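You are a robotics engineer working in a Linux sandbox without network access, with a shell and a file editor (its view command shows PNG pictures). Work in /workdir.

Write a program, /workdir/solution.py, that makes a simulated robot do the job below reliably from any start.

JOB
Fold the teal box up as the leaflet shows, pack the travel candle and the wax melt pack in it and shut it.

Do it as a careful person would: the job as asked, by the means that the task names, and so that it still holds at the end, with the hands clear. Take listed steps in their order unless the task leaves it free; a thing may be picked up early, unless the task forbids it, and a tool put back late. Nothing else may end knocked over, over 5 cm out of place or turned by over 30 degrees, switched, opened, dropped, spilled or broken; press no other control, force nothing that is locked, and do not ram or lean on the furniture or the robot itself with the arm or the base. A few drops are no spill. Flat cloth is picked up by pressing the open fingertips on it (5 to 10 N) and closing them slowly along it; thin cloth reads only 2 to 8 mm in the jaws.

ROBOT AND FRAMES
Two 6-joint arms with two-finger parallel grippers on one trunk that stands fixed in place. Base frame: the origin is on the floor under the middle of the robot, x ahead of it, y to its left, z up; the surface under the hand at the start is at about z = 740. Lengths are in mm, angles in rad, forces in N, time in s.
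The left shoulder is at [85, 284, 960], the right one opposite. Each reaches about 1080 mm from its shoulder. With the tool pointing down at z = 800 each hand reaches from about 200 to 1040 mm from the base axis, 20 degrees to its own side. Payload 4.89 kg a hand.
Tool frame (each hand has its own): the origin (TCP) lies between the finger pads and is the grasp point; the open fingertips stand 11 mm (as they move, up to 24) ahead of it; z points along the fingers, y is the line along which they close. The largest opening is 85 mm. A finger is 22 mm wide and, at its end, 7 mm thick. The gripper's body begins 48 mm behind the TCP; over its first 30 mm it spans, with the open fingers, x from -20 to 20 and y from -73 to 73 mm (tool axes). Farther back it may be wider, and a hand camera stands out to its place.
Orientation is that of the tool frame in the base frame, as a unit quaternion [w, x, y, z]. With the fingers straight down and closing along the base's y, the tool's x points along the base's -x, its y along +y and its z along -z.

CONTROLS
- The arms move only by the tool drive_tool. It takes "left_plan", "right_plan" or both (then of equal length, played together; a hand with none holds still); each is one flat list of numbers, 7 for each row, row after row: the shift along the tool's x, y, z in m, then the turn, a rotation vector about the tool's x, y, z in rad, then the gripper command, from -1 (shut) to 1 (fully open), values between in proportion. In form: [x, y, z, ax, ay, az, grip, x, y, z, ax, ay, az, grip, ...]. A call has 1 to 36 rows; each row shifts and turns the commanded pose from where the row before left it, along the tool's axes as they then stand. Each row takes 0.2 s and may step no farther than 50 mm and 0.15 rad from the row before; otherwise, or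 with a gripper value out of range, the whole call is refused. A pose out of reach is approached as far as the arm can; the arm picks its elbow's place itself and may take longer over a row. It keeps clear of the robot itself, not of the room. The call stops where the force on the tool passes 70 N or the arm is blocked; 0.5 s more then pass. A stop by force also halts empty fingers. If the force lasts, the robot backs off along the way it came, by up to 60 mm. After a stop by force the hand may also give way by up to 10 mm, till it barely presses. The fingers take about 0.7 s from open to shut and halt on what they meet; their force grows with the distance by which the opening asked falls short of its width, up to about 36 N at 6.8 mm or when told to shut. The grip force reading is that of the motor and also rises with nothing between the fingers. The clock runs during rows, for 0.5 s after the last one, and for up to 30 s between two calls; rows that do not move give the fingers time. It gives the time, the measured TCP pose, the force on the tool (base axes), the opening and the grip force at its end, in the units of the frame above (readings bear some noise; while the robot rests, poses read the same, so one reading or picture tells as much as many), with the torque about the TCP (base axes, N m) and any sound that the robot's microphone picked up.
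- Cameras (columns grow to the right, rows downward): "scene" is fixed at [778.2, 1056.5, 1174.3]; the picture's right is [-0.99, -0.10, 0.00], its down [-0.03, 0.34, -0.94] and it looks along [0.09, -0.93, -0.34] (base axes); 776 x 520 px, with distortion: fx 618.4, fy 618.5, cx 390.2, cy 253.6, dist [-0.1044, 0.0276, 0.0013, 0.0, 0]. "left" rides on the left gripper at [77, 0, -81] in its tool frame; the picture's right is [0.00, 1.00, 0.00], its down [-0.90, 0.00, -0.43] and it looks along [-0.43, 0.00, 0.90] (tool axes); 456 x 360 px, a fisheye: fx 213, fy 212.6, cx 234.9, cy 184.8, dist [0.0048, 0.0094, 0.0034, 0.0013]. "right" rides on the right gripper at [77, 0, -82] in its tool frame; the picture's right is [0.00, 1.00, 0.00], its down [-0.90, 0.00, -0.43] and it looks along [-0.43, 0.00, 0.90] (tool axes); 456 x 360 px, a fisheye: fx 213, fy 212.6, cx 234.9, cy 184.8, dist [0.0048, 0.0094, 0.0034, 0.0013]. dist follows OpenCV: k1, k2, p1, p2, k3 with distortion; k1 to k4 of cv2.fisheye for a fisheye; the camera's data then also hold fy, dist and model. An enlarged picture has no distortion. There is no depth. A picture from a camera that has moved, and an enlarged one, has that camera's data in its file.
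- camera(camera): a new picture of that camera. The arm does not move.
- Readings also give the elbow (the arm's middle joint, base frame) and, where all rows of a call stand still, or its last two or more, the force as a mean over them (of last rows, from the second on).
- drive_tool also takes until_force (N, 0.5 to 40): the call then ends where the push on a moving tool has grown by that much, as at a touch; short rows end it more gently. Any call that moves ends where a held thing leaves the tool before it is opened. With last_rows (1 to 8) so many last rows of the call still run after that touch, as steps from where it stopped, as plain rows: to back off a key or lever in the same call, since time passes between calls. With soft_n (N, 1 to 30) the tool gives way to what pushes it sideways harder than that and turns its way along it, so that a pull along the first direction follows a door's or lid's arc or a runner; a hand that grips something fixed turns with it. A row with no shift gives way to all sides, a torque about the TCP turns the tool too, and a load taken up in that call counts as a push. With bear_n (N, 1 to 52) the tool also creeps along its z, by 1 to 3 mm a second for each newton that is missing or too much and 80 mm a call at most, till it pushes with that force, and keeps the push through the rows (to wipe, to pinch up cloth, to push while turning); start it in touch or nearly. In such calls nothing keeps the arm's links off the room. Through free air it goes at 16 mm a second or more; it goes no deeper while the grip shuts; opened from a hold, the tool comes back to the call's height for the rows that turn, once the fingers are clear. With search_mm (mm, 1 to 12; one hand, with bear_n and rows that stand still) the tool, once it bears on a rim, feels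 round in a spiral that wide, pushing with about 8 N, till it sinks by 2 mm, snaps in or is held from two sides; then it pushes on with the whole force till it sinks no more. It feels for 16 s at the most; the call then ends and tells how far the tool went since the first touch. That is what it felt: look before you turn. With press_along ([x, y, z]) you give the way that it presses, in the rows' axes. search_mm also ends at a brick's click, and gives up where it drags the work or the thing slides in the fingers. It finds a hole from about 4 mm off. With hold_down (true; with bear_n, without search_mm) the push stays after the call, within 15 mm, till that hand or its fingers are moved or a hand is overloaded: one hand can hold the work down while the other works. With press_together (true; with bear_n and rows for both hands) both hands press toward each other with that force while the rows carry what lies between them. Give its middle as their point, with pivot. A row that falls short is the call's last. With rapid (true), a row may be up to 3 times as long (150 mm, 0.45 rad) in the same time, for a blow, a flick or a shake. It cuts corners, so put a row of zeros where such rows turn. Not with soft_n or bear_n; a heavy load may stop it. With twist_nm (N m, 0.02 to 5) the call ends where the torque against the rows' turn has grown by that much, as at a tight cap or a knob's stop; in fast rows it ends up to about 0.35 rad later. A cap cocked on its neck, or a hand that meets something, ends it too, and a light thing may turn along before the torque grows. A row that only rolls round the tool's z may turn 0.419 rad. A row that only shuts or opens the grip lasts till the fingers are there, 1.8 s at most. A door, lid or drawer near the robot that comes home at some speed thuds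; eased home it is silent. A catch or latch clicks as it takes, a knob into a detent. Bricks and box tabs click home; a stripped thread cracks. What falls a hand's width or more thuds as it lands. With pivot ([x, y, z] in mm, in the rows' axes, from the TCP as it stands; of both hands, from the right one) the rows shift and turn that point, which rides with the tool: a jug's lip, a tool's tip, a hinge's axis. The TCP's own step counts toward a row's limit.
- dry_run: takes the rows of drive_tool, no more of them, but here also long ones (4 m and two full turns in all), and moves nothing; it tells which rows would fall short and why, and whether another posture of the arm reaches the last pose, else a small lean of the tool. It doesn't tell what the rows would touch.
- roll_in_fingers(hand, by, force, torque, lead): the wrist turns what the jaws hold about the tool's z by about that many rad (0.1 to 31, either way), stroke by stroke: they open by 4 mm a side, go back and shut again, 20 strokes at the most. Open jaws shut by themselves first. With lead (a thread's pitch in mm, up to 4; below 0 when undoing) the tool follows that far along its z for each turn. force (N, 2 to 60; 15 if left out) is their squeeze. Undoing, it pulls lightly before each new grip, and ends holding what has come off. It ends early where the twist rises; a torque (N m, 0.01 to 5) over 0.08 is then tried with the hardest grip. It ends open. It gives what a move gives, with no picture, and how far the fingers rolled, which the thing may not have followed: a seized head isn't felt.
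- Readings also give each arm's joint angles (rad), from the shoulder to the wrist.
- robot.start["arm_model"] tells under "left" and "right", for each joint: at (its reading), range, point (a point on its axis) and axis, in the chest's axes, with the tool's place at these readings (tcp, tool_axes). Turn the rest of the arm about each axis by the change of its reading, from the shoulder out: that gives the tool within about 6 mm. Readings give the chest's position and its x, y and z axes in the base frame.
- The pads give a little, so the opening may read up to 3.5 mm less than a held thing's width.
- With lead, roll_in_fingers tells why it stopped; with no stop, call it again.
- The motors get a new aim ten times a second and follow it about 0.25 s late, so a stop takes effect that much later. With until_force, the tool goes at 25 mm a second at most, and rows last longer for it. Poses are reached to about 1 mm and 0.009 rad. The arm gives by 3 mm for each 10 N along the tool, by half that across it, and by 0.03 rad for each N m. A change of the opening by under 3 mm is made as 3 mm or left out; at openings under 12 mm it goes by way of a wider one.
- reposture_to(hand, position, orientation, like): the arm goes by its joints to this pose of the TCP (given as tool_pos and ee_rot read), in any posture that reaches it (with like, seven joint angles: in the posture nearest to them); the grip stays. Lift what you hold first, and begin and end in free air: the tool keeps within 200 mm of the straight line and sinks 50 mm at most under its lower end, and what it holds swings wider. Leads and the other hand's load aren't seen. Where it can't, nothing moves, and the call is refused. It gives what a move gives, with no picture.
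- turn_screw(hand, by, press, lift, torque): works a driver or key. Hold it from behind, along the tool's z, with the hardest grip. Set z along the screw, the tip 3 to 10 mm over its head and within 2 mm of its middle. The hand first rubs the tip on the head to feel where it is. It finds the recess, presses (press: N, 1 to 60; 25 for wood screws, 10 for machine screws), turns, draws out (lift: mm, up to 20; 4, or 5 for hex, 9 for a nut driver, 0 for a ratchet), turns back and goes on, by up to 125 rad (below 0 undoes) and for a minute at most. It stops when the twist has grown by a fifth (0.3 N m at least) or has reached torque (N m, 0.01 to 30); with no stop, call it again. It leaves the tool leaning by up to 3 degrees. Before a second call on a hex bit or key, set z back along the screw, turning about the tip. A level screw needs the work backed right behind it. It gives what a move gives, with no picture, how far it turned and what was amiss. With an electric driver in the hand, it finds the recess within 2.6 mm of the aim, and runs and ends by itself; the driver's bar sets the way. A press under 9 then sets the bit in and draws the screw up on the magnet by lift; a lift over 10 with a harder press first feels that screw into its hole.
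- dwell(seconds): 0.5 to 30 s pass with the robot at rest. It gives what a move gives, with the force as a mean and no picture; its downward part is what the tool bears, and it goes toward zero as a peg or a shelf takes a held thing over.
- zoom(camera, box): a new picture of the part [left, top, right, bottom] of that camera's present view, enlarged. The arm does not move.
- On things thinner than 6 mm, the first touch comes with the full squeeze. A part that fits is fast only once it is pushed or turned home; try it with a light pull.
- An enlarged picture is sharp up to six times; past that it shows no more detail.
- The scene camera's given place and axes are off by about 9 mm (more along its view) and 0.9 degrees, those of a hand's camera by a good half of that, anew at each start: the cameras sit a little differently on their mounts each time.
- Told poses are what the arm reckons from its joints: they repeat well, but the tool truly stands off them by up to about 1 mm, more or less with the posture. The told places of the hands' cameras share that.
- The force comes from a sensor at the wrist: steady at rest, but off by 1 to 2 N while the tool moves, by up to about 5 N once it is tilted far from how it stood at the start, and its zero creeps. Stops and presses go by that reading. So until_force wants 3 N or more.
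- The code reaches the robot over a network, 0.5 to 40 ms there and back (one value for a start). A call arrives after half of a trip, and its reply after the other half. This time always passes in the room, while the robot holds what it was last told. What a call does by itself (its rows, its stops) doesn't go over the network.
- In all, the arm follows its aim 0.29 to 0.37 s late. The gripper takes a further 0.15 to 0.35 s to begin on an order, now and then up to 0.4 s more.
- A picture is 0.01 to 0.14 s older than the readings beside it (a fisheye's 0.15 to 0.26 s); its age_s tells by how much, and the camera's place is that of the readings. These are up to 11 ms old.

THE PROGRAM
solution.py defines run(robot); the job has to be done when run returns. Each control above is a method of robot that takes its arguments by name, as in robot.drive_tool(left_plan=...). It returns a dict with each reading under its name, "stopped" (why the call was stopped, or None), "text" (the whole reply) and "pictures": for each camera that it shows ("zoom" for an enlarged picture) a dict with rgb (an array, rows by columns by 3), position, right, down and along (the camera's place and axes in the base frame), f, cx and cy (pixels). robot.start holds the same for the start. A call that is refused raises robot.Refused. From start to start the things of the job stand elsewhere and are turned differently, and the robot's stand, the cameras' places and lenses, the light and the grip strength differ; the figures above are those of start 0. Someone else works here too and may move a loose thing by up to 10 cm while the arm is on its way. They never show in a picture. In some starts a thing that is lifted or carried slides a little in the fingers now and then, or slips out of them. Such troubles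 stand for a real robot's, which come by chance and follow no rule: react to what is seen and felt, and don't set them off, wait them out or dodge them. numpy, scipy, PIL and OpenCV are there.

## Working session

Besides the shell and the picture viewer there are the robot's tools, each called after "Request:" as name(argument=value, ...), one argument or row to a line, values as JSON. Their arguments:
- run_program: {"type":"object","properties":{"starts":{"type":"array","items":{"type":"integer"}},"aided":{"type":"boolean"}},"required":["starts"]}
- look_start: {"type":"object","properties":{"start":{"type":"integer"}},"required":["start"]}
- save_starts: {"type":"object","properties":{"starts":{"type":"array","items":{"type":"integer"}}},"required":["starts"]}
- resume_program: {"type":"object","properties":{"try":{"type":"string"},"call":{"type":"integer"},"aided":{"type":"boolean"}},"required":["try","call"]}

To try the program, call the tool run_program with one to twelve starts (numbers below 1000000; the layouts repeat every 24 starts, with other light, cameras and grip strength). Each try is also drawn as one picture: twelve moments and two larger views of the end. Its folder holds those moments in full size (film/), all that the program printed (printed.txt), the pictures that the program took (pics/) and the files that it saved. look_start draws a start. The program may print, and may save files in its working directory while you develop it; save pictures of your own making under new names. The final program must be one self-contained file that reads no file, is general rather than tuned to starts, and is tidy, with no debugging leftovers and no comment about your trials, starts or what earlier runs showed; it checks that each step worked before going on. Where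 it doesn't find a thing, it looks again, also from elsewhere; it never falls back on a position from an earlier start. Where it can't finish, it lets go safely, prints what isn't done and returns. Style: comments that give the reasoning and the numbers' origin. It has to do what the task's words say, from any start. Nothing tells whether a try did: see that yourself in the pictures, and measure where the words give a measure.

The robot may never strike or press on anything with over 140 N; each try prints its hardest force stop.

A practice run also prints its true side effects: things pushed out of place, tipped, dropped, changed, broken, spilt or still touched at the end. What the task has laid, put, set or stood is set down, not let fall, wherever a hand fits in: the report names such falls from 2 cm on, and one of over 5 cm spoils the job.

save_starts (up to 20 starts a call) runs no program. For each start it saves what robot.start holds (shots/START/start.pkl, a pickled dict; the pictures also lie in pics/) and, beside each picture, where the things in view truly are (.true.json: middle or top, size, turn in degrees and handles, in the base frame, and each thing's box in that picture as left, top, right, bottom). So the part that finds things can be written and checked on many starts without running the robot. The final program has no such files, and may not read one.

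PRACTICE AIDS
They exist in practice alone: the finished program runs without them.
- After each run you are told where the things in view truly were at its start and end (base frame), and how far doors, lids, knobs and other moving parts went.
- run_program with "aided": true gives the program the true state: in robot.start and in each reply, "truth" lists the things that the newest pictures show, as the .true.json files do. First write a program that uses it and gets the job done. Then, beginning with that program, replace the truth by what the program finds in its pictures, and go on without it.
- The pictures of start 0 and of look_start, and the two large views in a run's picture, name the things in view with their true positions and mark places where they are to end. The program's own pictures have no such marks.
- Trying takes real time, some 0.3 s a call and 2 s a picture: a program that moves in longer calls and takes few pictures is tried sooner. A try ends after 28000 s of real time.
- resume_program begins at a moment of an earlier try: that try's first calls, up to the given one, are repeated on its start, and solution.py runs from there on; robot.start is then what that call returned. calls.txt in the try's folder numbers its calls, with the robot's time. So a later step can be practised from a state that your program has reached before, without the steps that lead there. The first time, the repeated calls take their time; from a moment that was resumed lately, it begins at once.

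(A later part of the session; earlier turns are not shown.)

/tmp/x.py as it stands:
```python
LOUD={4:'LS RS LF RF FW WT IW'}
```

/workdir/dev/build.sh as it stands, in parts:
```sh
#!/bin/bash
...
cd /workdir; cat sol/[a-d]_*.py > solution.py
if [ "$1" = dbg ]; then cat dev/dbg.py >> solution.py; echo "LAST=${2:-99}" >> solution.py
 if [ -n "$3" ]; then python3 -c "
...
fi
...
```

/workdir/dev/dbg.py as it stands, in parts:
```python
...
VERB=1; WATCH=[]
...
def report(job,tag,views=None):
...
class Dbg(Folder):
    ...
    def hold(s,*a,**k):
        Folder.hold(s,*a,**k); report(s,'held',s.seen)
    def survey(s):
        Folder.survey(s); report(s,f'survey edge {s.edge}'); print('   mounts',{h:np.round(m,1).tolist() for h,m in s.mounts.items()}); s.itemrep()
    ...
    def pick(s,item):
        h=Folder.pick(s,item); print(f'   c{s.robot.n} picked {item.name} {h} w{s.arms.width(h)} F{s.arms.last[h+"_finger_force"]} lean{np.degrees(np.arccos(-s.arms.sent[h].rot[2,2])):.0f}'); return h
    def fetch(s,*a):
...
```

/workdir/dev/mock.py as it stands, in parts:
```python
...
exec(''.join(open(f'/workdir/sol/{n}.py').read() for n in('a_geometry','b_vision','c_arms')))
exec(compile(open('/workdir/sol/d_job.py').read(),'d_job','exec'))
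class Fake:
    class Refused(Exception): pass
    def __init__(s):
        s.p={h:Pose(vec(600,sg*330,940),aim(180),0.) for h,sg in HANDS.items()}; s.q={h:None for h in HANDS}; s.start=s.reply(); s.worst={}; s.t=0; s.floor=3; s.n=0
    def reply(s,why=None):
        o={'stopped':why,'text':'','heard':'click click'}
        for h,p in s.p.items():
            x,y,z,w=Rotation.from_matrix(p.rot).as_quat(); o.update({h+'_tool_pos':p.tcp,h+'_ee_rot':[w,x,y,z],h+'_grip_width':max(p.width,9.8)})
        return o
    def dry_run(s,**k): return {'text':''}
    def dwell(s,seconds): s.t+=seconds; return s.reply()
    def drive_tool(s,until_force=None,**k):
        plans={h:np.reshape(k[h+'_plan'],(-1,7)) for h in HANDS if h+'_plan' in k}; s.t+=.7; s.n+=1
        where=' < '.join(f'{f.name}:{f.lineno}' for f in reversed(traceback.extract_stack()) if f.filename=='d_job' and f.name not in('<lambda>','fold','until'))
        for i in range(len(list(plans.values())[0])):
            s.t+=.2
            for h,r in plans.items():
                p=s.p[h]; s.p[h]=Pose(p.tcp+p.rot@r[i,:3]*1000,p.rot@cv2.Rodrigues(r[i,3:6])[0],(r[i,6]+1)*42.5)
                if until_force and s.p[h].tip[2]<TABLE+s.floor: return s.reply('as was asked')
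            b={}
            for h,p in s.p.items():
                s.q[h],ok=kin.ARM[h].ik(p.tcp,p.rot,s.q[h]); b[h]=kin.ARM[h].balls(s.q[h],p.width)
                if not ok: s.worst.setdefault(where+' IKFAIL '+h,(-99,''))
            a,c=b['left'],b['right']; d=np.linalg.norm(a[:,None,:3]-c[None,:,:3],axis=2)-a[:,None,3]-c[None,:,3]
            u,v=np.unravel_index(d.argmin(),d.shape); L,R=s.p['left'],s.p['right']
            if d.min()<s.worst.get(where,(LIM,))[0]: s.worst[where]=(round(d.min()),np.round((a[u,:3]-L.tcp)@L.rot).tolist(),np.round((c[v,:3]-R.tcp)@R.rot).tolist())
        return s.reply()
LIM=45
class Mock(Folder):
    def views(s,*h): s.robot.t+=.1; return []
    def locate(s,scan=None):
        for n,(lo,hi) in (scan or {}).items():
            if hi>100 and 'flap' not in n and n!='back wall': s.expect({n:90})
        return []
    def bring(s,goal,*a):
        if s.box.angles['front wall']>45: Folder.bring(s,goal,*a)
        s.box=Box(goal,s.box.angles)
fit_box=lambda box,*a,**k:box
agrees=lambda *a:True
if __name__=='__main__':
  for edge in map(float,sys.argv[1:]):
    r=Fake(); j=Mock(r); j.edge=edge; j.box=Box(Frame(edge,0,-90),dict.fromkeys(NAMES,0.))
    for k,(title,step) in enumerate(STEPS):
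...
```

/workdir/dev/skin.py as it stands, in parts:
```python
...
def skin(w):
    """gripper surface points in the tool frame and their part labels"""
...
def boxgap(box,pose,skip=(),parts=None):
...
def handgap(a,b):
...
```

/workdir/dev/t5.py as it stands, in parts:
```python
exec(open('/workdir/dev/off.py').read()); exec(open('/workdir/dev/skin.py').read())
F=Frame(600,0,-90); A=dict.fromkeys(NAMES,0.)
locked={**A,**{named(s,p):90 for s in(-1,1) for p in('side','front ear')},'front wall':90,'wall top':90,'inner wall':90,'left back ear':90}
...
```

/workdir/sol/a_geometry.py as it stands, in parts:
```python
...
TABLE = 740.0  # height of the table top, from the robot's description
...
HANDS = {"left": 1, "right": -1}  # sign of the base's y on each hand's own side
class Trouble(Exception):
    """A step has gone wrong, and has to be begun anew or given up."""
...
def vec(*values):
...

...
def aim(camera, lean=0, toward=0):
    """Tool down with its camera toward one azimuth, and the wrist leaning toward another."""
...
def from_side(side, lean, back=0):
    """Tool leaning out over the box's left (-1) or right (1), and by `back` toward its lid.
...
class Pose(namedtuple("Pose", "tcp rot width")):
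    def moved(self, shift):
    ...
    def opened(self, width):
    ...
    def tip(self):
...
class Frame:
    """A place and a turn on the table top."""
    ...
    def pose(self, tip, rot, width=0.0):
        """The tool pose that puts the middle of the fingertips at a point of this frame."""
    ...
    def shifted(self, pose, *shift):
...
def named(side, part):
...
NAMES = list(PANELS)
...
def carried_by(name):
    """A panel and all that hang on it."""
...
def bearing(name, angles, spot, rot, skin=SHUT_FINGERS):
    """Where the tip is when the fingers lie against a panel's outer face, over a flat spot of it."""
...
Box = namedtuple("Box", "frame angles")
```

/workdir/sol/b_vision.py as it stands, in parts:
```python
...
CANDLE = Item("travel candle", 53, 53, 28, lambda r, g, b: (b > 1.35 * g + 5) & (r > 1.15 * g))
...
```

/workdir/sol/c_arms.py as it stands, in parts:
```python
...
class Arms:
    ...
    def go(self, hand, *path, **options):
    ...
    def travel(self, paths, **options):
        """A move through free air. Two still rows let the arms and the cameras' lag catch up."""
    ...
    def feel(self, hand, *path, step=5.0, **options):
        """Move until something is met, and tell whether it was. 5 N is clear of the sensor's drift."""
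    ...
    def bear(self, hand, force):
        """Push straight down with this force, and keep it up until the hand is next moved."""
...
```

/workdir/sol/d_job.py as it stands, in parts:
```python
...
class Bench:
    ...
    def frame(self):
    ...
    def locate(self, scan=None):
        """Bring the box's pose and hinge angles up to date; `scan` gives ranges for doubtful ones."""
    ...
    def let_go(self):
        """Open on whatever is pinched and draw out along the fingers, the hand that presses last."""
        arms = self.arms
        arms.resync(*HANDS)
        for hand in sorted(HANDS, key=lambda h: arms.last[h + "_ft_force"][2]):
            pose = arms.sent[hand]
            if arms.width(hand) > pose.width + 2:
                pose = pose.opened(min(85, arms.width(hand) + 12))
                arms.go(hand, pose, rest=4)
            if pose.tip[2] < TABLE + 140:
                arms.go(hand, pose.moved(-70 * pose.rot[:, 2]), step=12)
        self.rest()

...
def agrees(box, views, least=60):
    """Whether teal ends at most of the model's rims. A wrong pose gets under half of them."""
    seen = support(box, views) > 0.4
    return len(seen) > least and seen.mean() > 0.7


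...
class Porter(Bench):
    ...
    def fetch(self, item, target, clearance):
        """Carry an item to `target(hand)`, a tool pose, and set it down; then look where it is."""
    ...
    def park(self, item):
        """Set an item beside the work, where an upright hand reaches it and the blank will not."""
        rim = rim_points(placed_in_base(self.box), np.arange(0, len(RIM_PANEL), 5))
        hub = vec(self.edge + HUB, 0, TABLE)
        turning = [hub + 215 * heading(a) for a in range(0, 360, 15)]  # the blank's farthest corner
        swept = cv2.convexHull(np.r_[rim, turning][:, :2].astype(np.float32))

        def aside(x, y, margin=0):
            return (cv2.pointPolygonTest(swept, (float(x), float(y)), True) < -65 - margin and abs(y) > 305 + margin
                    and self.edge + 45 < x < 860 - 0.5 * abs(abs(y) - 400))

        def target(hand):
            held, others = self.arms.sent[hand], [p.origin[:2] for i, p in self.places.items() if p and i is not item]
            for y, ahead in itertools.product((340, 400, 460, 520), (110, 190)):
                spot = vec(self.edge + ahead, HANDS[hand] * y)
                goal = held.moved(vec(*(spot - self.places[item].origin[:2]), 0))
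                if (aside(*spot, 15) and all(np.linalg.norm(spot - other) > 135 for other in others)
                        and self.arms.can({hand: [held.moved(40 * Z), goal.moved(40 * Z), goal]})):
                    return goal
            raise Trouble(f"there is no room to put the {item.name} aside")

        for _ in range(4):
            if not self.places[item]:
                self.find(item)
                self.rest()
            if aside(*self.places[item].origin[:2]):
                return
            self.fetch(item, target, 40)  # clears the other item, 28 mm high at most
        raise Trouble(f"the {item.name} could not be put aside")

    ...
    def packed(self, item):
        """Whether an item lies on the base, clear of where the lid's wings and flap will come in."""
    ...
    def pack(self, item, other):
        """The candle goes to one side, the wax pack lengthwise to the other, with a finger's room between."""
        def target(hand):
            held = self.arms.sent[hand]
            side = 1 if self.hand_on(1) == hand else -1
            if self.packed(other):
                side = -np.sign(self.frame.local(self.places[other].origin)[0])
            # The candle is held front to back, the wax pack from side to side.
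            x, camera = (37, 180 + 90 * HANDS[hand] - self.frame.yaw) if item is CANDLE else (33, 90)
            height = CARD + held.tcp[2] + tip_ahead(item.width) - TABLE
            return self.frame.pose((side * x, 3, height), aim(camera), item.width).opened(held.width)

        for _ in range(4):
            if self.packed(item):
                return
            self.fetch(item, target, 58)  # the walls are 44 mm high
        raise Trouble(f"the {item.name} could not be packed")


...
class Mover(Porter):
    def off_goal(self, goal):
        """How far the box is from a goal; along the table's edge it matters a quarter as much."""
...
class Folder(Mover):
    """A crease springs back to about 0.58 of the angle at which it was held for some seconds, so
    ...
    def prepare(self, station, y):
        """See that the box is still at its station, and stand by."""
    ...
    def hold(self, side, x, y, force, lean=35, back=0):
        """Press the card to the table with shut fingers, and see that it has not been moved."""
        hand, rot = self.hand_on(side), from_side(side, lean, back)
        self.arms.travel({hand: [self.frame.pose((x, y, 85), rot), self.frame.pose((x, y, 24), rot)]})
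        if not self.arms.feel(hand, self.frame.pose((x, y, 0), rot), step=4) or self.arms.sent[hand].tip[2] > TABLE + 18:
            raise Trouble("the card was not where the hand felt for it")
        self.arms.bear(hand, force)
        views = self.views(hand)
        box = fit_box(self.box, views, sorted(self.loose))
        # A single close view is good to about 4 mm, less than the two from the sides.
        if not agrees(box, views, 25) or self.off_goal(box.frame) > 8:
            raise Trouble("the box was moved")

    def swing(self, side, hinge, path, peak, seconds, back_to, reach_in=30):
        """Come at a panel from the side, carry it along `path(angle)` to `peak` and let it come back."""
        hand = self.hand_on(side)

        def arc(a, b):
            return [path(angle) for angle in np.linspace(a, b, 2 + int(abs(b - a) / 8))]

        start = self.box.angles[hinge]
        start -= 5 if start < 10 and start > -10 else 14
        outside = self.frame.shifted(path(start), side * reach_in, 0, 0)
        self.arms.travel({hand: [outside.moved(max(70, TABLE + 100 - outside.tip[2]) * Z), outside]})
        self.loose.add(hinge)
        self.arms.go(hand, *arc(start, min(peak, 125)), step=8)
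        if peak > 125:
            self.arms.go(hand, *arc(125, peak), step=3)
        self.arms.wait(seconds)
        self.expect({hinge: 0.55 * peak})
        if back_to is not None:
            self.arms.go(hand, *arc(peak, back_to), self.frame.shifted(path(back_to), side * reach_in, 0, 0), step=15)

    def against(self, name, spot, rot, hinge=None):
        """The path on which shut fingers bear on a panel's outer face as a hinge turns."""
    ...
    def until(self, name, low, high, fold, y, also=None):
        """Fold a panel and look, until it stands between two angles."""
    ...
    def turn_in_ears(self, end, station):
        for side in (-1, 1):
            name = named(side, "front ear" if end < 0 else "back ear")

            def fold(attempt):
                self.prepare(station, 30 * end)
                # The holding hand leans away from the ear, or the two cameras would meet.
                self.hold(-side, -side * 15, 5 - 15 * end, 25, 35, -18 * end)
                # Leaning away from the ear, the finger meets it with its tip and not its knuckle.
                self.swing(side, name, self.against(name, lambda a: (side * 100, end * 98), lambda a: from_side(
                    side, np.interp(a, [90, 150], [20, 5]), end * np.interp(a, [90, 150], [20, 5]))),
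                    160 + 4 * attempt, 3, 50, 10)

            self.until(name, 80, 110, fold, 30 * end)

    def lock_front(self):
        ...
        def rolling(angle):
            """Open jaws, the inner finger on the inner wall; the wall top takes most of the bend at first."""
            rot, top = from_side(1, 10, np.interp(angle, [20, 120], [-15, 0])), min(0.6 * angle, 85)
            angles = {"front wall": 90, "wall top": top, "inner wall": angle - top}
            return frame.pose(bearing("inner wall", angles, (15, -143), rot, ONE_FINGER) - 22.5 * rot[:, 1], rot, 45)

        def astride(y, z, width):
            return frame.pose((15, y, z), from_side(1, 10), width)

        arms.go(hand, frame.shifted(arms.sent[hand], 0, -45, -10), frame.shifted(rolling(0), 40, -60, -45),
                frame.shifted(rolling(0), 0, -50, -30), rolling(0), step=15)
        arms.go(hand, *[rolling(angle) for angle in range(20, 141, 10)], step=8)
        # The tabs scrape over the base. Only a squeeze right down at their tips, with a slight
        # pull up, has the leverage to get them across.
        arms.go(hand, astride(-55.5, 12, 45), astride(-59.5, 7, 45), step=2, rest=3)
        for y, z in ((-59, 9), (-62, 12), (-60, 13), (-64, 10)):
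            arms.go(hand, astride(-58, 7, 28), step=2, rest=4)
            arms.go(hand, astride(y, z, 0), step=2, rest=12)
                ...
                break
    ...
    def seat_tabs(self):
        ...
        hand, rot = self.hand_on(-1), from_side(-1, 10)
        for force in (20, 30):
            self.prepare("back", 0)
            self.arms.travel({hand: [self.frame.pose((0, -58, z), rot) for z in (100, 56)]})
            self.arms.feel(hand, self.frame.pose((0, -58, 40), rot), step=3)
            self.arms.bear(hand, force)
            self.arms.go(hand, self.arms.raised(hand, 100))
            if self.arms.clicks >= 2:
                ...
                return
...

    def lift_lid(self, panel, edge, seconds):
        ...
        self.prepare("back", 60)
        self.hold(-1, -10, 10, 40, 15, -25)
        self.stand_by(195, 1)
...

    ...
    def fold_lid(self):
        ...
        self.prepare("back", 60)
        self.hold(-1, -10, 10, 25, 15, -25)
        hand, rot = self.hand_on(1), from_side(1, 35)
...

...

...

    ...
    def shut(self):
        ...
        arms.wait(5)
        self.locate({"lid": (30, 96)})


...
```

```bash
cd /workdir; python3 - <<'E'
s=open('sol/d_job.py').read()
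def rep(a,b,n=1):
    global s
    assert s.count(a)==n,(a,s.count(a)); s=s.replace(a,b)
a=s.index("                # The holding hand leans away from the ear"); b=s.index("            self.until(name, 80, 110")
s=s[:a]+'''                self.hold(-side, -side * 16, 11 - 11 * end, 25, 28)
                # Leaning away from the ear, the finger meets it with its tip and not its knuckle.
                # It rises on the way, to carry a front ear's lower corner over the slot.
                self.swing(side, name, self.against(
                    name, lambda a: (side * np.interp(a, [40, 110, 150], [96, 104, 99]), end * 98),
                    lambda a: from_side(side, np.interp(a, [90, 150], [20, 5]), end * 20)), 159 + 4 * attempt, 3, 50, 10)

'''+s[b:]
a=s.index("        self.arms.travel({hand: [self.frame.pose((x, y, 85), rot)"); b=s.index("    def swing(")
s=s[:a]+'''        self.arms.travel({hand: [self.frame.pose((x, y, 85), rot), self.frame.pose((x, y, 24), rot)]})
        views = self.views(hand)
        box = fit_box(self.box, views, sorted(self.loose))
        # A single close view is good to about 5 mm, less than the two from the sides.
        if not agrees(box, views, 25) or self.off_goal(box.frame) > 10:
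            raise Trouble("the box has been moved")
        if not self.arms.feel(hand, self.frame.pose((x, y, 0), rot), step=4) or self.arms.sent[hand].tip[2] > TABLE + 18:
            raise Trouble("the card was not where the hand felt for it")
        self.arms.bear(hand, force)

'''+s[b:]
rep("seen.mean() > 0.7","seen.mean() > 0.6")
rep('''            if pose.tip[2] < TABLE + 140:
                arms.go(hand, pose.moved(-70 * pose.rot[:, 2]), step=12)''','''            if pose.tip[2] < TABLE + 140:
                arms.go(hand, pose.moved(12 * Z), pose.moved(12 * Z - 60 * pose.rot[:, 2]), step=12)''')
rep('''        arms.go(hand, frame.shifted(arms.sent[hand], 0, -45, -10), frame.shifted(rolling(0), 40, -60, -45),
                frame.shifted(rolling(0), 0, -50, -30), rolling(0), step=15)
''','''        # Meanwhile the wall sinks back to 50 degrees; the fingers go round it and take it up again.
        arms.go(hand, frame.shifted(arms.sent[hand], 5, -55, 0), *[
            frame.shifted(rolling(0), x, -62, -27).opened(0) for x in (75, 0)], rolling(0), step=15)
''')
open('sol/d_job.py','w').write(s)
s=open('dev/mock.py').read()
rep("class Fake:","exec(open('/workdir/dev/skin.py').read())\nclass Fake:")
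rep("        return s.reply()\nLIM","""            if not s.job.quiet:
              g=handgap(L,R) if np.linalg.norm(L.tcp-R.tcp)<260 else 99
              if g<s.worst.get(where+' HANDS',(18,))[0]: s.worst[where+' HANDS']=(g,)
              for h,p in s.p.items():
                j=s.job; boxes=[j.box]; skip=set(j.skip) if h in plans else set()
                if j.moving and h not in plans: boxes=[Box(j.frame,{**j.box.angles,j.moving[0]:a}) for a in np.linspace(*j.moving[1:],5)] if i==0 else []
                elif h not in plans and i: continue
                for b in boxes:
                    for parts,sk in((('pad','back'),skip|({'base','lid','back wall'} if p.tip[2]<TABLE+12 else set())),(('link','body','cam','pack'),skip)):
                        g=boxgap(b,p,sk,parts); key=f'{where} {h} {g[1:]}'
                        if g[0]<s.worst.get(key,(BLIM,))[0]: s.worst[key]=(g[0],)
        return s.reply()
BLIM=5
LIM""")
rep("LIM=45","LIM=15")
rep("class Mock(Folder):\n","""class Mock(Folder):
    moving=None; skip=(); quiet=False
    def swing(s,side,hinge,path,peak,*a):
        s.moving=(hinge,s.box.angles[hinge],min(peak,160)); s.skip=carried_by(hinge); b=s.box
        for ang in np.linspace(b.angles[hinge],min(peak,155),8):
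            g=boxgap(Box(b.frame,{**b.angles,hinge:ang}),path(ang),(),('link','body','cam','pack'))
            if g[0]<3: s.robot.worst[f'swing {hinge} {ang:.0f} {g[1:]}']=g[:1]
        Folder.swing(s,side,hinge,path,peak,*a); s.moving=None; s.skip=()
    def drag(s,*a):
        s.quiet=True; Folder.drag(s,*a); s.quiet=False
""")
rep("j=Mock(r);","j=r.job=Mock(r);")
open('dev/mock.py','w').write(s)
E
time python3 dev/mock.py 530
```

```text
## 530.0 2 raise the sides 66 s 18
    (4.4,) hold:381 < raise_sides:437 left ('pad', 'base')
    (4.1,) swing:399 < raise_sides:437 right ('pad', 'base')
    (4.1,) swing:403 < raise_sides:437 right ('pad', 'base')
    (4.4,) hold:381 < raise_sides:437 right ('pad', 'base')
    (4.1,) swing:399 < raise_sides:437 left ('pad', 'base')
    (4.1,) swing:403 < raise_sides:437 left ('pad', 'base')
## 530.0 3 turn in the front ears 59 s 36
## 530.0 4 roll the front wall over 42 s 50
    (2.6,) hold:381 < lock_front:457 left ('pad', 'base')
    (4.0,) hold:383 < lock_front:457 left ('body', 'left back ear')
    (4.0,) swing:395 < lock_front:459 left ('body', 'left back ear')
    (4.0,) swing:397 < lock_front:459 left ('body', 'left back ear')
    (1.0,) swing:397 < lock_front:459 right ('back', 'right front ear')
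    (4.0,) lock_front:472 left ('body', 'left back ear')
    (-1.3,) lock_front:472 right ('pad', 'front wall')
    (-1.3,) lock_front:472 right ('pad', 'inner wall')
    (-1.5,) lock_front:472 right ('back', 'inner wall')
    (4.0,) lock_front:474 left ('body', 'left back ear')
    (-1.1,) lock_front:474 right ('pad', 'inner wall')
    (-1.5,) lock_front:474 right ('pad', 'front wall')
    (3.1,) lock_front:474 right ('link', 'inner wall')
    (4.0,) lock_front:477 left ('body', 'left back ear')
    (-1.5,) lock_front:477 right ('pad', 'front wall')
    (-1.5,) lock_front:477 right ('link', 'inner wall')
    (-1.5,) lock_front:477 right ('back', 'front wall')
    (-1.4,) lock_front:477 right ('back', 'wall top')
    (4.0,) lock_front:479 left ('body', 'left back ear')
    (-1.5,) lock_front:479 right ('pad', 'front wall')
    (-1.3,) lock_front:479 right ('link', 'inner wall')
    (-1.5,) lock_front:479 right ('back', 'front wall')
    (4.0,) lock_front:480 left ('body', 'left back ear')
    (-0.5,) lock_front:480 right ('pad', 'right front ear')
    (4.0,) lock_front:485 left ('body', 'left back ear')
    (-1.5,) lock_front:485 right ('pad', 'front wall')
    (-1.4,) lock_front:485 right ('link', 'inner wall')
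    (4.0,) lock_front:486 left ('body', 'left back ear')
    (4.8,) lock_front:486 right ('pad', 'front wall')
## 530.0 5 press its tabs home 40 s 63
    (-1.4,) seat_tabs:500 right ('pad', 'wall top')
    (-1.2,) seat_tabs:501 right ('pad', 'wall top')
## 530.0 6 turn in the back ears 60 s 81
## 530.0 7 raise the back wall 32 s 91
    (-1.3,) hold:381 < lift_lid:511 < raise_back:518 right ('link', 'wall top')
    (-1.4,) hold:381 < lift_lid:511 < raise_back:518 right ('link', 'inner wall')
    (-1.4,) hold:383 < lift_lid:511 < raise_back:518 right ('link', 'inner wall')
    (-1.4,) stand_by:360 < lift_lid:512 < raise_back:518 right ('link', 'inner wall')
    (-1.4,) swing:395 < lift_lid:513 < raise_back:518 right ('link', 'inner wall')
    (-1.4,) swing:397 < lift_lid:513 < raise_back:518 right ('link', 'inner wall')
    (-1.4,) swing:403 < lift_lid:513 < raise_back:518 right ('link', 'inner wall')
## 530.0 8 fold the lid's wings and flap 145 s 135
    (-1.3,) hold:381 < fold_lid:523 right ('link', 'wall top')
    (-1.4,) hold:381 < fold_lid:523 right ('link', 'inner wall')
    (-1.4,) hold:383 < fold_lid:523 right ('link', 'inner wall')
    (-1.4,) fold_lid:525 right ('link', 'inner wall')
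    (-1.5,) fold_lid:525 left ('pad', 'lid')
    (-1.5,) fold_lid:525 left ('link', 'lid flap')
    (-1.5,) fold_lid:526 left ('pad', 'lid')
    (-1.5,) fold_lid:526 left ('link', 'lid')
    (-1.4,) fold_lid:526 right ('link', 'inner wall')
    (-1.4,) fold_lid:526 left ('back', 'lid')
    (-1.5,) fold_lid:527 left ('link', 'lid')
    (-1.4,) fold_lid:527 right ('link', 'inner wall')
    (-1.5,) fold_lid:528 left ('link', 'lid')
    (-1.4,) fold_lid:528 right ('link', 'inner wall')
    (4.4,) hold:381 < crease:535 < fold_lid:540 left ('pad', 'lid')
    (2.9,) swing:399 < crease:536 < fold_lid:540 right ('pad', 'lid')
    (2.9,) swing:403 < crease:536 < fold_lid:540 right ('pad', 'lid')
    (4.4,) hold:381 < crease:535 < fold_lid:540 right ('pad', 'lid')
    (2.9,) swing:399 < crease:536 < fold_lid:540 left ('pad', 'lid')
    (2.9,) swing:403 < crease:536 < fold_lid:540 left ('pad', 'lid')
    (4.4,) hold:381 < crease:535 < fold_lid:544 right ('pad', 'lid')
    (-1.3,) hold:381 < lift_lid:511 < fold_lid:546 right ('link', 'wall top')
    (-1.4,) hold:381 < lift_lid:511 < fold_lid:546 right ('link', 'inner wall')
    (-1.4,) hold:383 < lift_lid:511 < fold_lid:546 right ('link', 'inner wall')
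    (-1.4,) stand_by:360 < lift_lid:512 < fold_lid:546 right ('link', 'inner wall')
    (-1.4,) swing:395 < lift_lid:513 < fold_lid:546 right ('link', 'inner wall')
    (-1.4,) swing:397 < lift_lid:513 < fold_lid:546 right ('link', 'inner wall')
    (-1.4,) swing:403 < lift_lid:513 < fold_lid:546 right ('link', 'inner wall')
## 530.0 10 shut the lid 68 s 153
    (0.5,) shut:595 right ('pad', 'front wall')
    (0.5,) shut:597 right ('pad', 'front wall')
    (-1.2,) shut:597 left ('back', 'lid')
    (-1.5,) shut:597 left ('link', 'lid')
    (-1.4,) shut:597 left ('pad', 'lid')
    (-1.4,) shut:597 left ('link', 'lid flap')
    (-1.2,) shut:597 left ('body', 'lid flap')
    (-1.4,) shut:598 left ('pad', 'lid')
    (-1.4,) shut:598 left ('body', 'lid flap')
    (0.5,) shut:598 right ('pad', 'front wall')
    (-1.5,) shut:598 left ('link', 'lid')
    (-1.5,) shut:598 left ('back', 'lid')
    (-1.5,) shut:598 left ('cam', 'lid')
    (-1.4,) shut:598 left ('body', 'lid')
    (0.5,) shut:601 left ('back', 'lid')
    (-1.4,) shut:601 left ('link', 'lid')
    (0.5,) shut:602 left ('back', 'lid')
    (-1.4,) shut:602 left ('link', 'lid')
    (1.0,) shut:604 left ('back', 'lid')
    (-1.5,) shut:604 left ('link', 'lid')
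    (-1.3,) shut:604 left ('body', 'lid flap')
    (4.6,) shut:604 left ('back', 'back wall')
    (1.2,) shut:604 right ('pad', 'wall top')
    (1.5,) shut:604 right ('pad', 'front wall')
    (1.0,) shut:606 left ('link', 'lid')
    (3.7,) shut:606 right ('pad', 'wall top')
    (3.9,) shut:607 left ('link', 'lid')
    (0.7,) shut:609 left ('link', 'lid flap')
real	0m26.307s
user	0m26.347s
sys	0m0.096s
```

```bash
cd /workdir; cat dev/e14.py | tail -22; cut -c1-200 runs/039_start15/printed.txt | grep -v "^left_\|^right_\|^chest" | tail -22; cat > dev/t6.py <<'E'
exec(open('/workdir/dev/off.py').read()); exec(open('/workdir/dev/skin.py').read())
F=Frame(680,0,90); A=dict.fromkeys(NAMES,0.)
A={**A,**{named(s,p):90 for s in(-1,1) for p in('side','front ear','back ear','lid wing')},'front wall':90,'wall top':90,'inner wall':90,'lid flap':55}
B=[Box(F,{**A,'back wall':a}) for a in(0,60,90,100)]
rot=from_side(1,45,8); E=[F.pose(bearing('lid',{**A,'back wall':a},(64,192),rot),rot) for a in(60,98)]
out=[]
for cam in(270,300,330,0):
  for x,y,lean,tw in itertools.product((0,-15),(-25,-15,-5,10),(0,10,20),(180,225,270)):
    p=F.pose((x,y,3),aim(cam,lean,tw)); g=min(boxgap(b,p,('base',)) for b in B); out.append((g[0],cam,x,y,lean,tw,g,min(handgap(p,e) for e in E)))
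  for o in sorted([o for o in out if o[1]==cam],key=lambda o:-o[0])[:4]: print(o)
E
python3 dev/t6.py
```

```text
def snd(g): return [g.last[k] for k in g.last if 'sound' in k.lower()]
def lock2(g,B,h='right'):
    W=45; pts=finger_points(1,W)
    def P(a,fw=90):
        R=std(1,10,np.interp(a,[20,120],[-15,0])); wt=min(a*.6,85)
        return B.tip(bearing('IW',{'FW':fw,'WT':wt,'IW':a-wt},(15,-143),R,pts=pts*[1,1,1]-[0,W/2,0])-R[:,1]*W/2,R,W)
    go(g,h,off(B,g.cmd[h],[0,-45,-10]),off(B,P(0),[40,-60,-45]),off(B,P(0),[0,-50,-30]),P(0),step=15); rep(g,'up',B,[h])
    go(g,h,*[P(a) for a in range(30,141,10)],step=8); rep(g,'roll',B,[h])
    R=std(1,10)
    for y,z,w in ((-55.5,12,45),(-59.5,7,45),(-58,7,28),(-59,9,0),(-61,11,0),(-62,13,0)):
        go(g,h,B.tip([15,y,z],R,w),step=2,hold=4 if w else 12); rep(g,f'y {y} w {g.last[h+"_grip_width"]} {g.last[h+"_finger_force"]} {snd(g)}',B)
    go(g,h,B.tip([15,-60.6,9],R,30),step=3,hold=6); rep(g,f'open {snd(g)}',B,[h])
    go(g,h,B.tip([15,-60.6,70],R,30)); rep(g,'free',B,[h])
    go(g,h,B.tip([15,-57,70],R,0),B.tip([15,-57,52],R,0),hold=3); g.sync(h)
    g.shift(h,[0,0,-12],until_force=5,step=3); rep(g,f'touch {snd(g)}',B,[h])
    for d in (2,2,2): g.shift(h,[0,0,-d],hold=5); rep(g,f'seat {snd(g)}',B,[h])
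    print(g.last['text']); g.wait(3); g.shift(h,[0,0,40]); g.wait(3); rep(g,'seated',B,[h])
def run(robot):
    g=Rig(robot); B=boxframe(g.last); g.press('left',42); lock2(g,B)
KEYS {'stopped in row 4 (right hand)': "the force on the tool changed by as much as was asked; the commanded pose now lies on the row's line, as far along as the tool got", 'heard': 'click, click'}
touch t=213 box=[684, 1, 742],90,0 LB=-37 RB=-36 WT=81 IW=98 | R(-0.5,-58.0,46.0)F(0.3,0.2,2.6)
KEYS {'right_still pressing with': 15}
seat 15 t=216 box=[684, 1, 742],90,1 LB=-37 RB=-36 WT=82 IW=97 | R(-0.4,-58.5,45.5)F(-0.8,2.8,13.5)
seat 30 t=219 box=[685, 1, 744],90,3 LB=-37 RB=-36 WT=95 IW=84 BW=-1 | R(-0.3,-60.5,44.0)F(-0.7,3.4,27.8)
seat 48 t=221 box=[685, 1, 745],90,3 LB=-37 RB=-36 WT=96 IW=83 BW=-1 | R(-0.0,-61.6,43.6)F(-2.1,4.8,45.7)
seated t=226 box=[685, 1, 742],90,0 LB=-37 RB=-36 WT=95 IW=84 | R(-0.2,-59.1,77.8)F(0.8,0.5,1.1)
ear 160 t=240 box=[686, 1, 741],90,0 LB=-37 RB=155 | L(52.3,32.3,19.8)F(-0.4,1.2,-0.9)
held t=244 box=[686, 1, 741],90,0 LB=-37 RB=155 | L(52.2,32.3,19.8)F(-0.6,1.0,-0.8)
ear free t=248 box=[686, 1, 741],90,0 LB=-37 RB=89 | L(60.0,93.0,70.0)F(-0.2,0.1,-1.7)
ear 160 t=269 box=[686, 1, 741],90,0 LB=155 RB=89 | R(-52.2,32.0,20.4)F(0.8,-0.1,0.8)
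held t=272 box=[686, 1, 741],90,0 LB=155 RB=89 | R(-52.2,32.2,20.4)F(0.8,-0.1,0.4)
ear free t=276 box=[686, 1, 741],90,0 LB=89 RB=89 | R(-60.0,93.5,70.3)F(1.1,-0.7,2.3)
## call 27 ears
back up t=297 box=[686, -2, 741],96,0 LB=90 RB=90 BW=91 LID=10 RW=2 | L(59.2,66.6,133.0)F(-0.8,1.8,-2.3)
back free t=302 box=[686, -2, 741],95,0 LB=89 RB=89 BW=41 LID=1 | L(143.1,203.7,21.6)F(-0.6,0.8,-2.7)
over t=305 box=[686, -2, 741],95,0 LB=89 RB=89 BW=41 LID=1 | L(10.0,133.2,89.4)F(-0.4,0.4,-1.6)
down t=307 box=[686, -2, 741],95,0 LB=89 RB=89 BW=9 LID=-2 | L(10.1,133.0,19.8)F(-0.4,0.6,-1.5)
flat t=310 box=[686, -2, 741],95,0 LB=89 RB=89 | L(10.0,133.1,8.8)F(1.3,6.4,19.3)
test t=318 box=[686, -2, 741],95,0 LB=89 RB=89 BW=3 | L(9.5,132.8,12.5)F(-0.2,0.5,-2.0)
base free t=324 box=[686, -2, 746],95,4 LB=88 RB=89 BW=4 | L(9.7,132.9,8.6)F(1.2,8.6,26.0)
## call 46 flat
(4.2, 270, 0, -15, 20, 270, (4.2, 'link', 'inner wall'), 60.0)
(4.2, 270, -15, -15, 20, 270, (4.2, 'link', 'inner wall'), 70.1)
(2.1, 270, 0, -5, 20, 270, (2.1, 'pack', 'lid flap'), 52.5)
(2.1, 270, -15, -5, 20, 270, (2.1, 'pack', 'lid flap'), 63.8)
(1.6, 300, 0, 10, 20, 270, (1.6, 'pack', 'lid flap'), 48.8)
(1.6, 300, -15, 10, 20, 270, (1.6, 'pack', 'lid flap'), 57.0)
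(1.2, 300, 0, -5, 20, 270, (1.2, 'pack', 'lid flap'), 60.8)
(1.2, 300, -15, -5, 20, 270, (1.2, 'pack', 'lid flap'), 67.8)
(3.7, 330, 0, 10, 20, 270, (3.7, 'link', 'inner wall'), 47.2)
(3.7, 330, -15, 10, 20, 270, (3.7, 'link', 'inner wall'), 56.0)
(2.5, 330, 0, -15, 10, 225, (2.5, 'link', 'inner wall'), 56.3)
(2.2, 330, 0, -25, 0, 180, (2.2, 'body', 'lid flap'), 52.5)
(3.8, 0, 0, 10, 20, 270, (3.8, 'link', 'inner wall'), 56.2)
(3.8, 0, -15, 10, 20, 270, (3.8, 'link', 'inner wall'), 59.4)
(3.0, 0, 0, -15, 10, 225, (3.0, 'link', 'wall top'), 51.5)
(3.0, 0, -15, -15, 10, 225, (3.0, 'link', 'wall top'), 55.6)
```

```bash
cd /workdir; for r in 039 033; do awk '/^def run\(robot\)/{p=1} p' runs/${r}_start15/solution.py | tail -22; done;  cut -c1-200 runs/033_start15/printed.txt | grep -n "back\|held" | head -12
```

```text
        new=set(g.last)-k0; k0.update(new)
        if len(new)<8 and new: print('KEYS',{k:g.last[k] for k in new})
    go(g,h,B.tip([0,-58,90],R,0),B.tip([0,-58,53],R,0),hold=3); g.sync(h); keys()
    g.shift(h,[0,0,-12],until_force=5,step=3); keys(); rep(g,'touch',B,[h])
    for n in (15,30,48): g.press(h,n,10); keys(); rep(g,f'seat {n}',B,[h])
    g.shift(h,[0,0,60]); g.wait(3); rep(g,'seated',B,[h]); g.quiet=2; B=boxframe(g.last)
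    for s in(1,-1):
        away(g,B,s,60); hold(g,B,-s,-s*25,0,15); ear(g,B,s,1,160); away(g,B,s,60); away(g,B,-s,60); B=boxframe(g.last)
    mark(g,'ears')
    away(g,B,1,195); hold(g,B,-1,-10,10,25,15,-25)
    s=1; h=hand(B,s); R=std(s,45,10)
    L=lambda a:lidpose(B,s,a,0,(s*np.interp(a,[0,70],[79,60]),195),R)
    p=L(-3)
    go(g,h,off(B,p,[s*50,0,90]),off(B,p,[s*50,0,0]),p); g.sync(h)
    go(g,h,*[L(t) for t in np.linspace(-3,95,14)],step=15); rep(g,'back up',B,[h])
    P=[L(t) for t in np.linspace(95,20,8)]; go(g,h,*P,off(B,P[-1],[s*70,10,0]),step=20); rep(g,'back free',B,[h])
    R=std(1,35); T=lambda a,gap=0:B.tip(place('LID',{'BW':a})[1]+place('LID',{'BW':a})[0]@V(10,135,3+gap),R)
    go(g,h,B.tip([170,150,150],R),B.tip([10,135,150],R),B.tip([10,135,90],R)); rep(g,'over',B,[h])
    go(g,h,B.tip([10,135,20],R),step=10); rep(g,'down',B,[h]); g.sync(h)
    g.shift(h,[0,0,-18],until_force=5,step=4); g.press(h,25); rep(g,'flat',B,[h]); g.wait(5)
    g.shift(h,[0,0,15]); g.wait(1); rep(g,'test',B,[h]); g.shift(h,[0,0,-18],until_force=5,step=4); g.press(h,25);
    away(g,B,-1,140); rep(g,'base free',B,[h]); look(g,'right'); look(g,'scene'); mark(g,'flat')
def run(robot):
    g=Rig(robot); g.quiet=1; B=boxframe(g.last)
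    flap(g,B,1); away(g,B,1,180); away(g,B,-1,140); B=boxframe(g.last)
    for s in(-1,1):
        away(g,B,s,60); hold(g,B,-s,-s*25,0,15); ear(g,B,s,1,160); away(g,B,s,60)
        if s<0: away(g,B,-s,60)
    away(g,B,-1); B=boxframe(g.last)
    away(g,B,1,195); hold(g,B,-1,-10,10,25,15,-25); raise_back(g,B,1,100); away(g,B,-1); g.shift('right',[0,-150,0]); B=boxframe(g.last); mark(g,'raised')
    go(g,'left',B.tip([170,170,200],std(1,20)),B.tip([60,-60,200],std(1,0))); 
    carry(g,'left',B,Frame(533+110,-30,0),std(1,0)); B=boxframe(g.last); mark(g,'B')
    pack(g,B,'left','travel candle',53,180,180,(30,4),8); g.shift('left',[-60,300,60])
    pack(g,B,'right','wax melt pack',42,-130-90,90,(-32,6),6); rep(g,'packed',B); look(g,'right'); mark(g,'packed')
3:held t=325 box=[686, 2, 742],91,0 LB=72 RB=73 WT=78 IW=100 LW=93 RW=89 FL=94 | L(54.3,229.1,29.4)F(0.8,4.2,-3.4)
6:held t=350 box=[686, 1, 741],91,0 LB=154 RB=73 WT=78 IW=100 LW=93 RW=89 | R(-51.9,32.7,19.6)F(0.5,0.7,1.2)
9:held t=374 box=[686, 2, 741],91,0 LB=88 RB=155 WT=78 IW=100 LW=93 RW=89 | L(52.3,32.0,19.3)F(-0.4,0.9,-0.5)
11:back 30 t=395 box=[687, 1, 741],92,0 LB=88 RB=89 WT=81 IW=98 BW=19 LID=11 RW=89 FL=40 | L(70.9,191.9,42.3)F(2.1,0.7,-4.5)
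12:back 60 t=397 box=[687, 1, 741],92,0 LB=88 RB=89 WT=81 IW=98 BW=50 LID=11 RW=89 FL=40 | L(62.6,153.0,101.6)F(0.4,1.3,-3.3)
13:back 100 t=400 box=[687, 1, 741],92,0 LB=90 RB=90 WT=81 IW=98 BW=91 LID=12 RW=89 FL=40 | L(59.2,56.1,133.8)F(-0.3,2.1,-2.6)
14:held t=404 box=[687, 1, 741],92,0 LB=90 RB=90 WT=81 IW=98 BW=91 LID=12 RW=89 FL=40 | L(59.3,56.1,133.8)F(-0.5,1.7,-1.9)
15:back free t=408 box=[687, 1, 741],92,0 LB=88 RB=89 WT=81 IW=98 BW=45 LID=1 LW=93 RW=89 | L(127.5,193.0,63.7)F(-0.8,0.1,-2.4)
```

```bash
cd /workdir; cat > dev/t6.py <<'E'
exec(open('/workdir/dev/off.py').read()); exec(open('/workdir/dev/skin.py').read())
F=Frame(680,0,90); A=dict.fromkeys(NAMES,0.)
A={**A,**{named(s,p):90 for s in(-1,1) for p in('side','front ear','back ear','lid wing')},'front wall':90,'wall top':90,'inner wall':90,'lid flap':45}
B=[Box(F,{**A,'back wall':a,'lid':l}) for a,l in((0,0),(91,9))]
out=[]
for cam in(270,315,0):
  for x,y,lean,tw in itertools.product((0,-20),(-25,-15,-5,5,15,25),(10,20,30,40),(200,235,270)):
    p=F.pose((x,y,3),aim(cam,lean,tw)); g=min(boxgap(b,p,('base',)) for b in B); out.append((g[0],cam,x,y,lean,tw,g))
  for o in sorted([o for o in out if o[1]==cam],key=lambda o:-o[0])[:4]: print(o)
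for x in(0,-30,-50):
  for lean in(0,15,25):
    p=F.pose((x,-60.6,20),from_side(-1,lean),10); print('pinch',x,lean,min(boxgap(b,p,('base','front wall','wall top','inner wall','left front ear','left tab')) for b in B))
E
python3 dev/t6.py
```

```text
(16.0, 270, 0, 15, 30, 270, (16.0, 'link', 'inner wall'))
(12.9, 270, -20, 15, 30, 270, (12.9, 'link', 'left side'))
(12.4, 270, 0, 25, 30, 270, (12.4, 'pack', 'lid flap'))
(12.4, 270, -20, 25, 30, 270, (12.4, 'pack', 'lid flap'))
(4.5, 315, 0, 15, 20, 270, (4.5, 'pack', 'lid flap'))
(4.5, 315, -20, 15, 20, 270, (4.5, 'pack', 'lid flap'))
(4.3, 315, 0, 5, 20, 270, (4.3, 'link', 'wall top'))
(4.3, 315, -20, 5, 20, 270, (4.3, 'link', 'wall top'))
(6.2, 0, 0, -5, 10, 270, (6.2, 'link', 'inner wall'))
(6.2, 0, -20, -5, 10, 270, (6.2, 'link', 'inner wall'))
(5.6, 0, 0, 15, 20, 270, (5.6, 'link', 'inner wall'))
(5.6, 0, -20, 15, 20, 270, (5.6, 'link', 'inner wall'))
pinch 0 0 (17.1, 'pad', 'right tab')
pinch 0 15 (15.7, 'pad', 'right tab')
pinch 0 25 (14.8, 'pad', 'right tab')
pinch -30 0 (20.4, 'pad', 'right tab')
pinch -30 15 (16.7, 'link', 'left lid wing')
pinch -30 25 (12.9, 'link', 'left side')
pinch -50 0 (15.6, 'link', 'left lid wing')
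pinch -50 15 (9.9, 'pad', 'left side')
pinch -50 25 (5.9, 'pad', 'left side')
```

```bash
cd /workdir; cat >> dev/t6.py <<'E'
import sys; sys.path.insert(0,'/workdir/dev'); import kin
for edge in(480,580,630,645):
    F=Frame(edge+150,0,90)
    for a in((270,28,270),(270,28,250),(0,10,270)):
        p=F.pose((0,15,3),aim(*a)); q=None
        for t in np.linspace(0,1,8): 
            q,ok=kin.ARM['right'].ik(p.tcp+vec(-200,-200,100)*(1-t),F.rot@aim(a[0]+(360-a[0]%360)%360*(1-t),a[1]*t,a[2]),q)
        print(edge,a,ok,np.round(q,2))
F=Frame(680,0,90)
for x,y,lean,tw in((0,0,10,270),(0,-5,10,270),(0,-10,5,270),(0,5,12,270),(0,-15,0,0),(-10,-10,10,200),(-10,10,15,270)):
    p=F.pose((x,y,3),aim(0,lean,tw)); print(x,y,lean,tw,boxgap(B[0],p,['base']+carried_by('back wall')),boxgap(B[1],p,[n for n in NAMES if n not in carried_by('back wall')]))
for x,y,lean,tw in((0,15,28,250),(0,15,28,270),(0,10,24,260)):
    p=F.pose((x,y,3),aim(270,lean,tw)); print(x,y,lean,tw,boxgap(B[0],p,['base']+carried_by('back wall')),boxgap(B[1],p,[n for n in NAMES if n not in carried_by('back wall')]))
E
python3 dev/t6.py | tail -22
```

```text
480 (270, 28, 270) False [0.38 0.97 1.08 1.59 1.39 3.05]
480 (270, 28, 250) False [0.34 0.9  1.22 1.74 1.27 3.05]
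480 (0, 10, 270) True [0.43 0.81 1.4  2.05 1.5  1.99]
580 (270, 28, 270) False [0.34 1.24 0.53 1.3  1.41 3.05]
580 (270, 28, 250) False [0.3  1.13 0.76 1.49 1.28 3.05]
580 (0, 10, 270) True [0.38 0.99 1.03 1.86 1.51 1.94]
630 (270, 28, 270) False [0.31 1.69 0.03 0.8  1.38 3.05]
630 (270, 28, 250) False [0.28 1.33 0.34 1.27 1.29 3.05]
630 (0, 10, 270) True [0.35 1.11 0.79 1.74 1.51 1.92]
645 (270, 28, 270) False [0.28 1.77 0.03 0.54 1.29 3.05]
645 (270, 28, 250) False [0.28 1.54 0.03 1.05 1.29 3.05]
645 (0, 10, 270) True [0.35 1.15 0.7  1.69 1.51 1.91]
0 0 10 270 (8.5, 'link', 'inner wall') (4.6, 'body', 'lid flap')
0 -5 10 270 (6.2, 'link', 'inner wall') (8.7, 'body', 'lid flap')
0 -10 5 270 (8.1, 'link', 'inner wall') (2.4, 'body', 'lid flap')
0 5 12 270 (9.2, 'link', 'inner wall') (5.1, 'link', 'lid')
0 -15 0 0 (8.8, 'link', 'wall top') (1.3, 'body', 'lid flap')
-10 -10 10 200 (8.0, 'link', 'inner wall') (0.7, 'body', 'lid flap')
-10 10 15 270 (8.8, 'link', 'inner wall') (4.7, 'link', 'lid')
0 15 28 250 (13.9, 'link', 'left side') (10.6, 'pack', 'lid flap')
0 15 28 270 (18.0, 'link', 'inner wall') (14.3, 'pack', 'lid flap')
0 10 24 260 (19.0, 'link', 'inner wall') (8.6, 'pack', 'lid flap')
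```

```bash
cd /workdir; python3 - <<'E'
s=open('sol/d_job.py').read()
def rep(a,b,n=1):
    global s
    assert s.count(a)==n,(a,s.count(a)); s=s.replace(a,b)
rep("self.hold(-1, -10, 10, 40, 15, -25)","self.hold(-1, -5, -2, 40, 5, -10)  # midway between the front wall and the rising lid")
rep("self.hold(-1, -10, 10, 25, 15, -25)","self.hold(-1, -5, -2, 25, 5, -10)")
rep("x, camera = (37, 180 + 90 * HANDS[hand] - self.frame.yaw) if item is CANDLE else (33, 90)","x, camera = (38, 180 + 90 * HANDS[hand] - self.frame.yaw) if item is CANDLE else (34, 90)")
rep("(side * x, 3, height)","(side * x, 4, height)")
rep('''            if self.packed(item):
                return
            self.fetch(item, target, 58)  # the walls are 44 mm high
''','''            if self.packed(item):
                return
            self.park(item)
            self.fetch(item, target, 58)  # the walls are 44 mm high
''')
rep('''            self.fetch(item, target, 40)  # clears the other item, 28 mm high at most
''','''            # The other item is 28 mm high at most, the walls 44 mm.
            self.fetch(item, target, 58 if self.box.angles["front wall"] else 40)
''')
rep('''        self.locate({"lid": (30, 96)})
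''','''        self.locate({"back wall": (30, 93), "lid": (30, 96), "lid flap": (30, 96)})
        if self.box.angles["back wall"] + self.box.angles["lid"] < 170:
            raise Trouble("the lid did not stay shut")
''')
rep('''        for force in (20, 30):
            self.prepare("back", 0)
            self.arms.travel({hand: [self.frame.pose((0, -58, z), rot) for z in (100, 56)]})
            self.arms.feel(hand, self.frame.pose((0, -58, 40), rot), step=3)
            self.arms.bear(hand, force)
''','''        for x in (0, -44, 44):  # the middle, then right over each tab
            self.prepare("back", 0)
            self.arms.travel({hand: [self.frame.pose((x, -58, z), rot) for z in (100, 56)]})
            self.arms.feel(hand, self.frame.pose((x, -58, 40), rot), step=3)
            self.arms.bear(hand, 20)
''')
open('sol/d_job.py','w').write(s)
s=open('dev/dbg.py').read()
rep("np.arccos(-s.arms.sent[h].rot[2,2])","np.arccos(min(1,-s.arms.sent[h].rot[2,2]))")
rep("Folder.hold(s,*a,**k); report(s,'held',s.seen)","Folder.hold(s,*a,**k)\n        if VERB>1: report(s,'held',s.seen)")
open('dev/dbg.py','w').write(s)
E
python3 dev/mock.py 530 | grep -A6 "## 530.0 7"; echo "LOUD={10:'BW LID FL LW RW'}" > /tmp/x.py; EXTRA=/tmp/x.py dev/build.sh dbg 99
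```

```text
## 530.0 7 raise the back wall 32 s 91
## 530.0 8 fold the lid's wings and flap 145 s 135
    (-1.5,) fold_lid:527 left ('pad', 'lid')
    (-1.5,) fold_lid:527 left ('link', 'lid flap')
    (-1.5,) fold_lid:528 left ('pad', 'lid')
    (-1.5,) fold_lid:528 left ('link', 'lid')
    (-1.4,) fold_lid:528 left ('back', 'lid')
```

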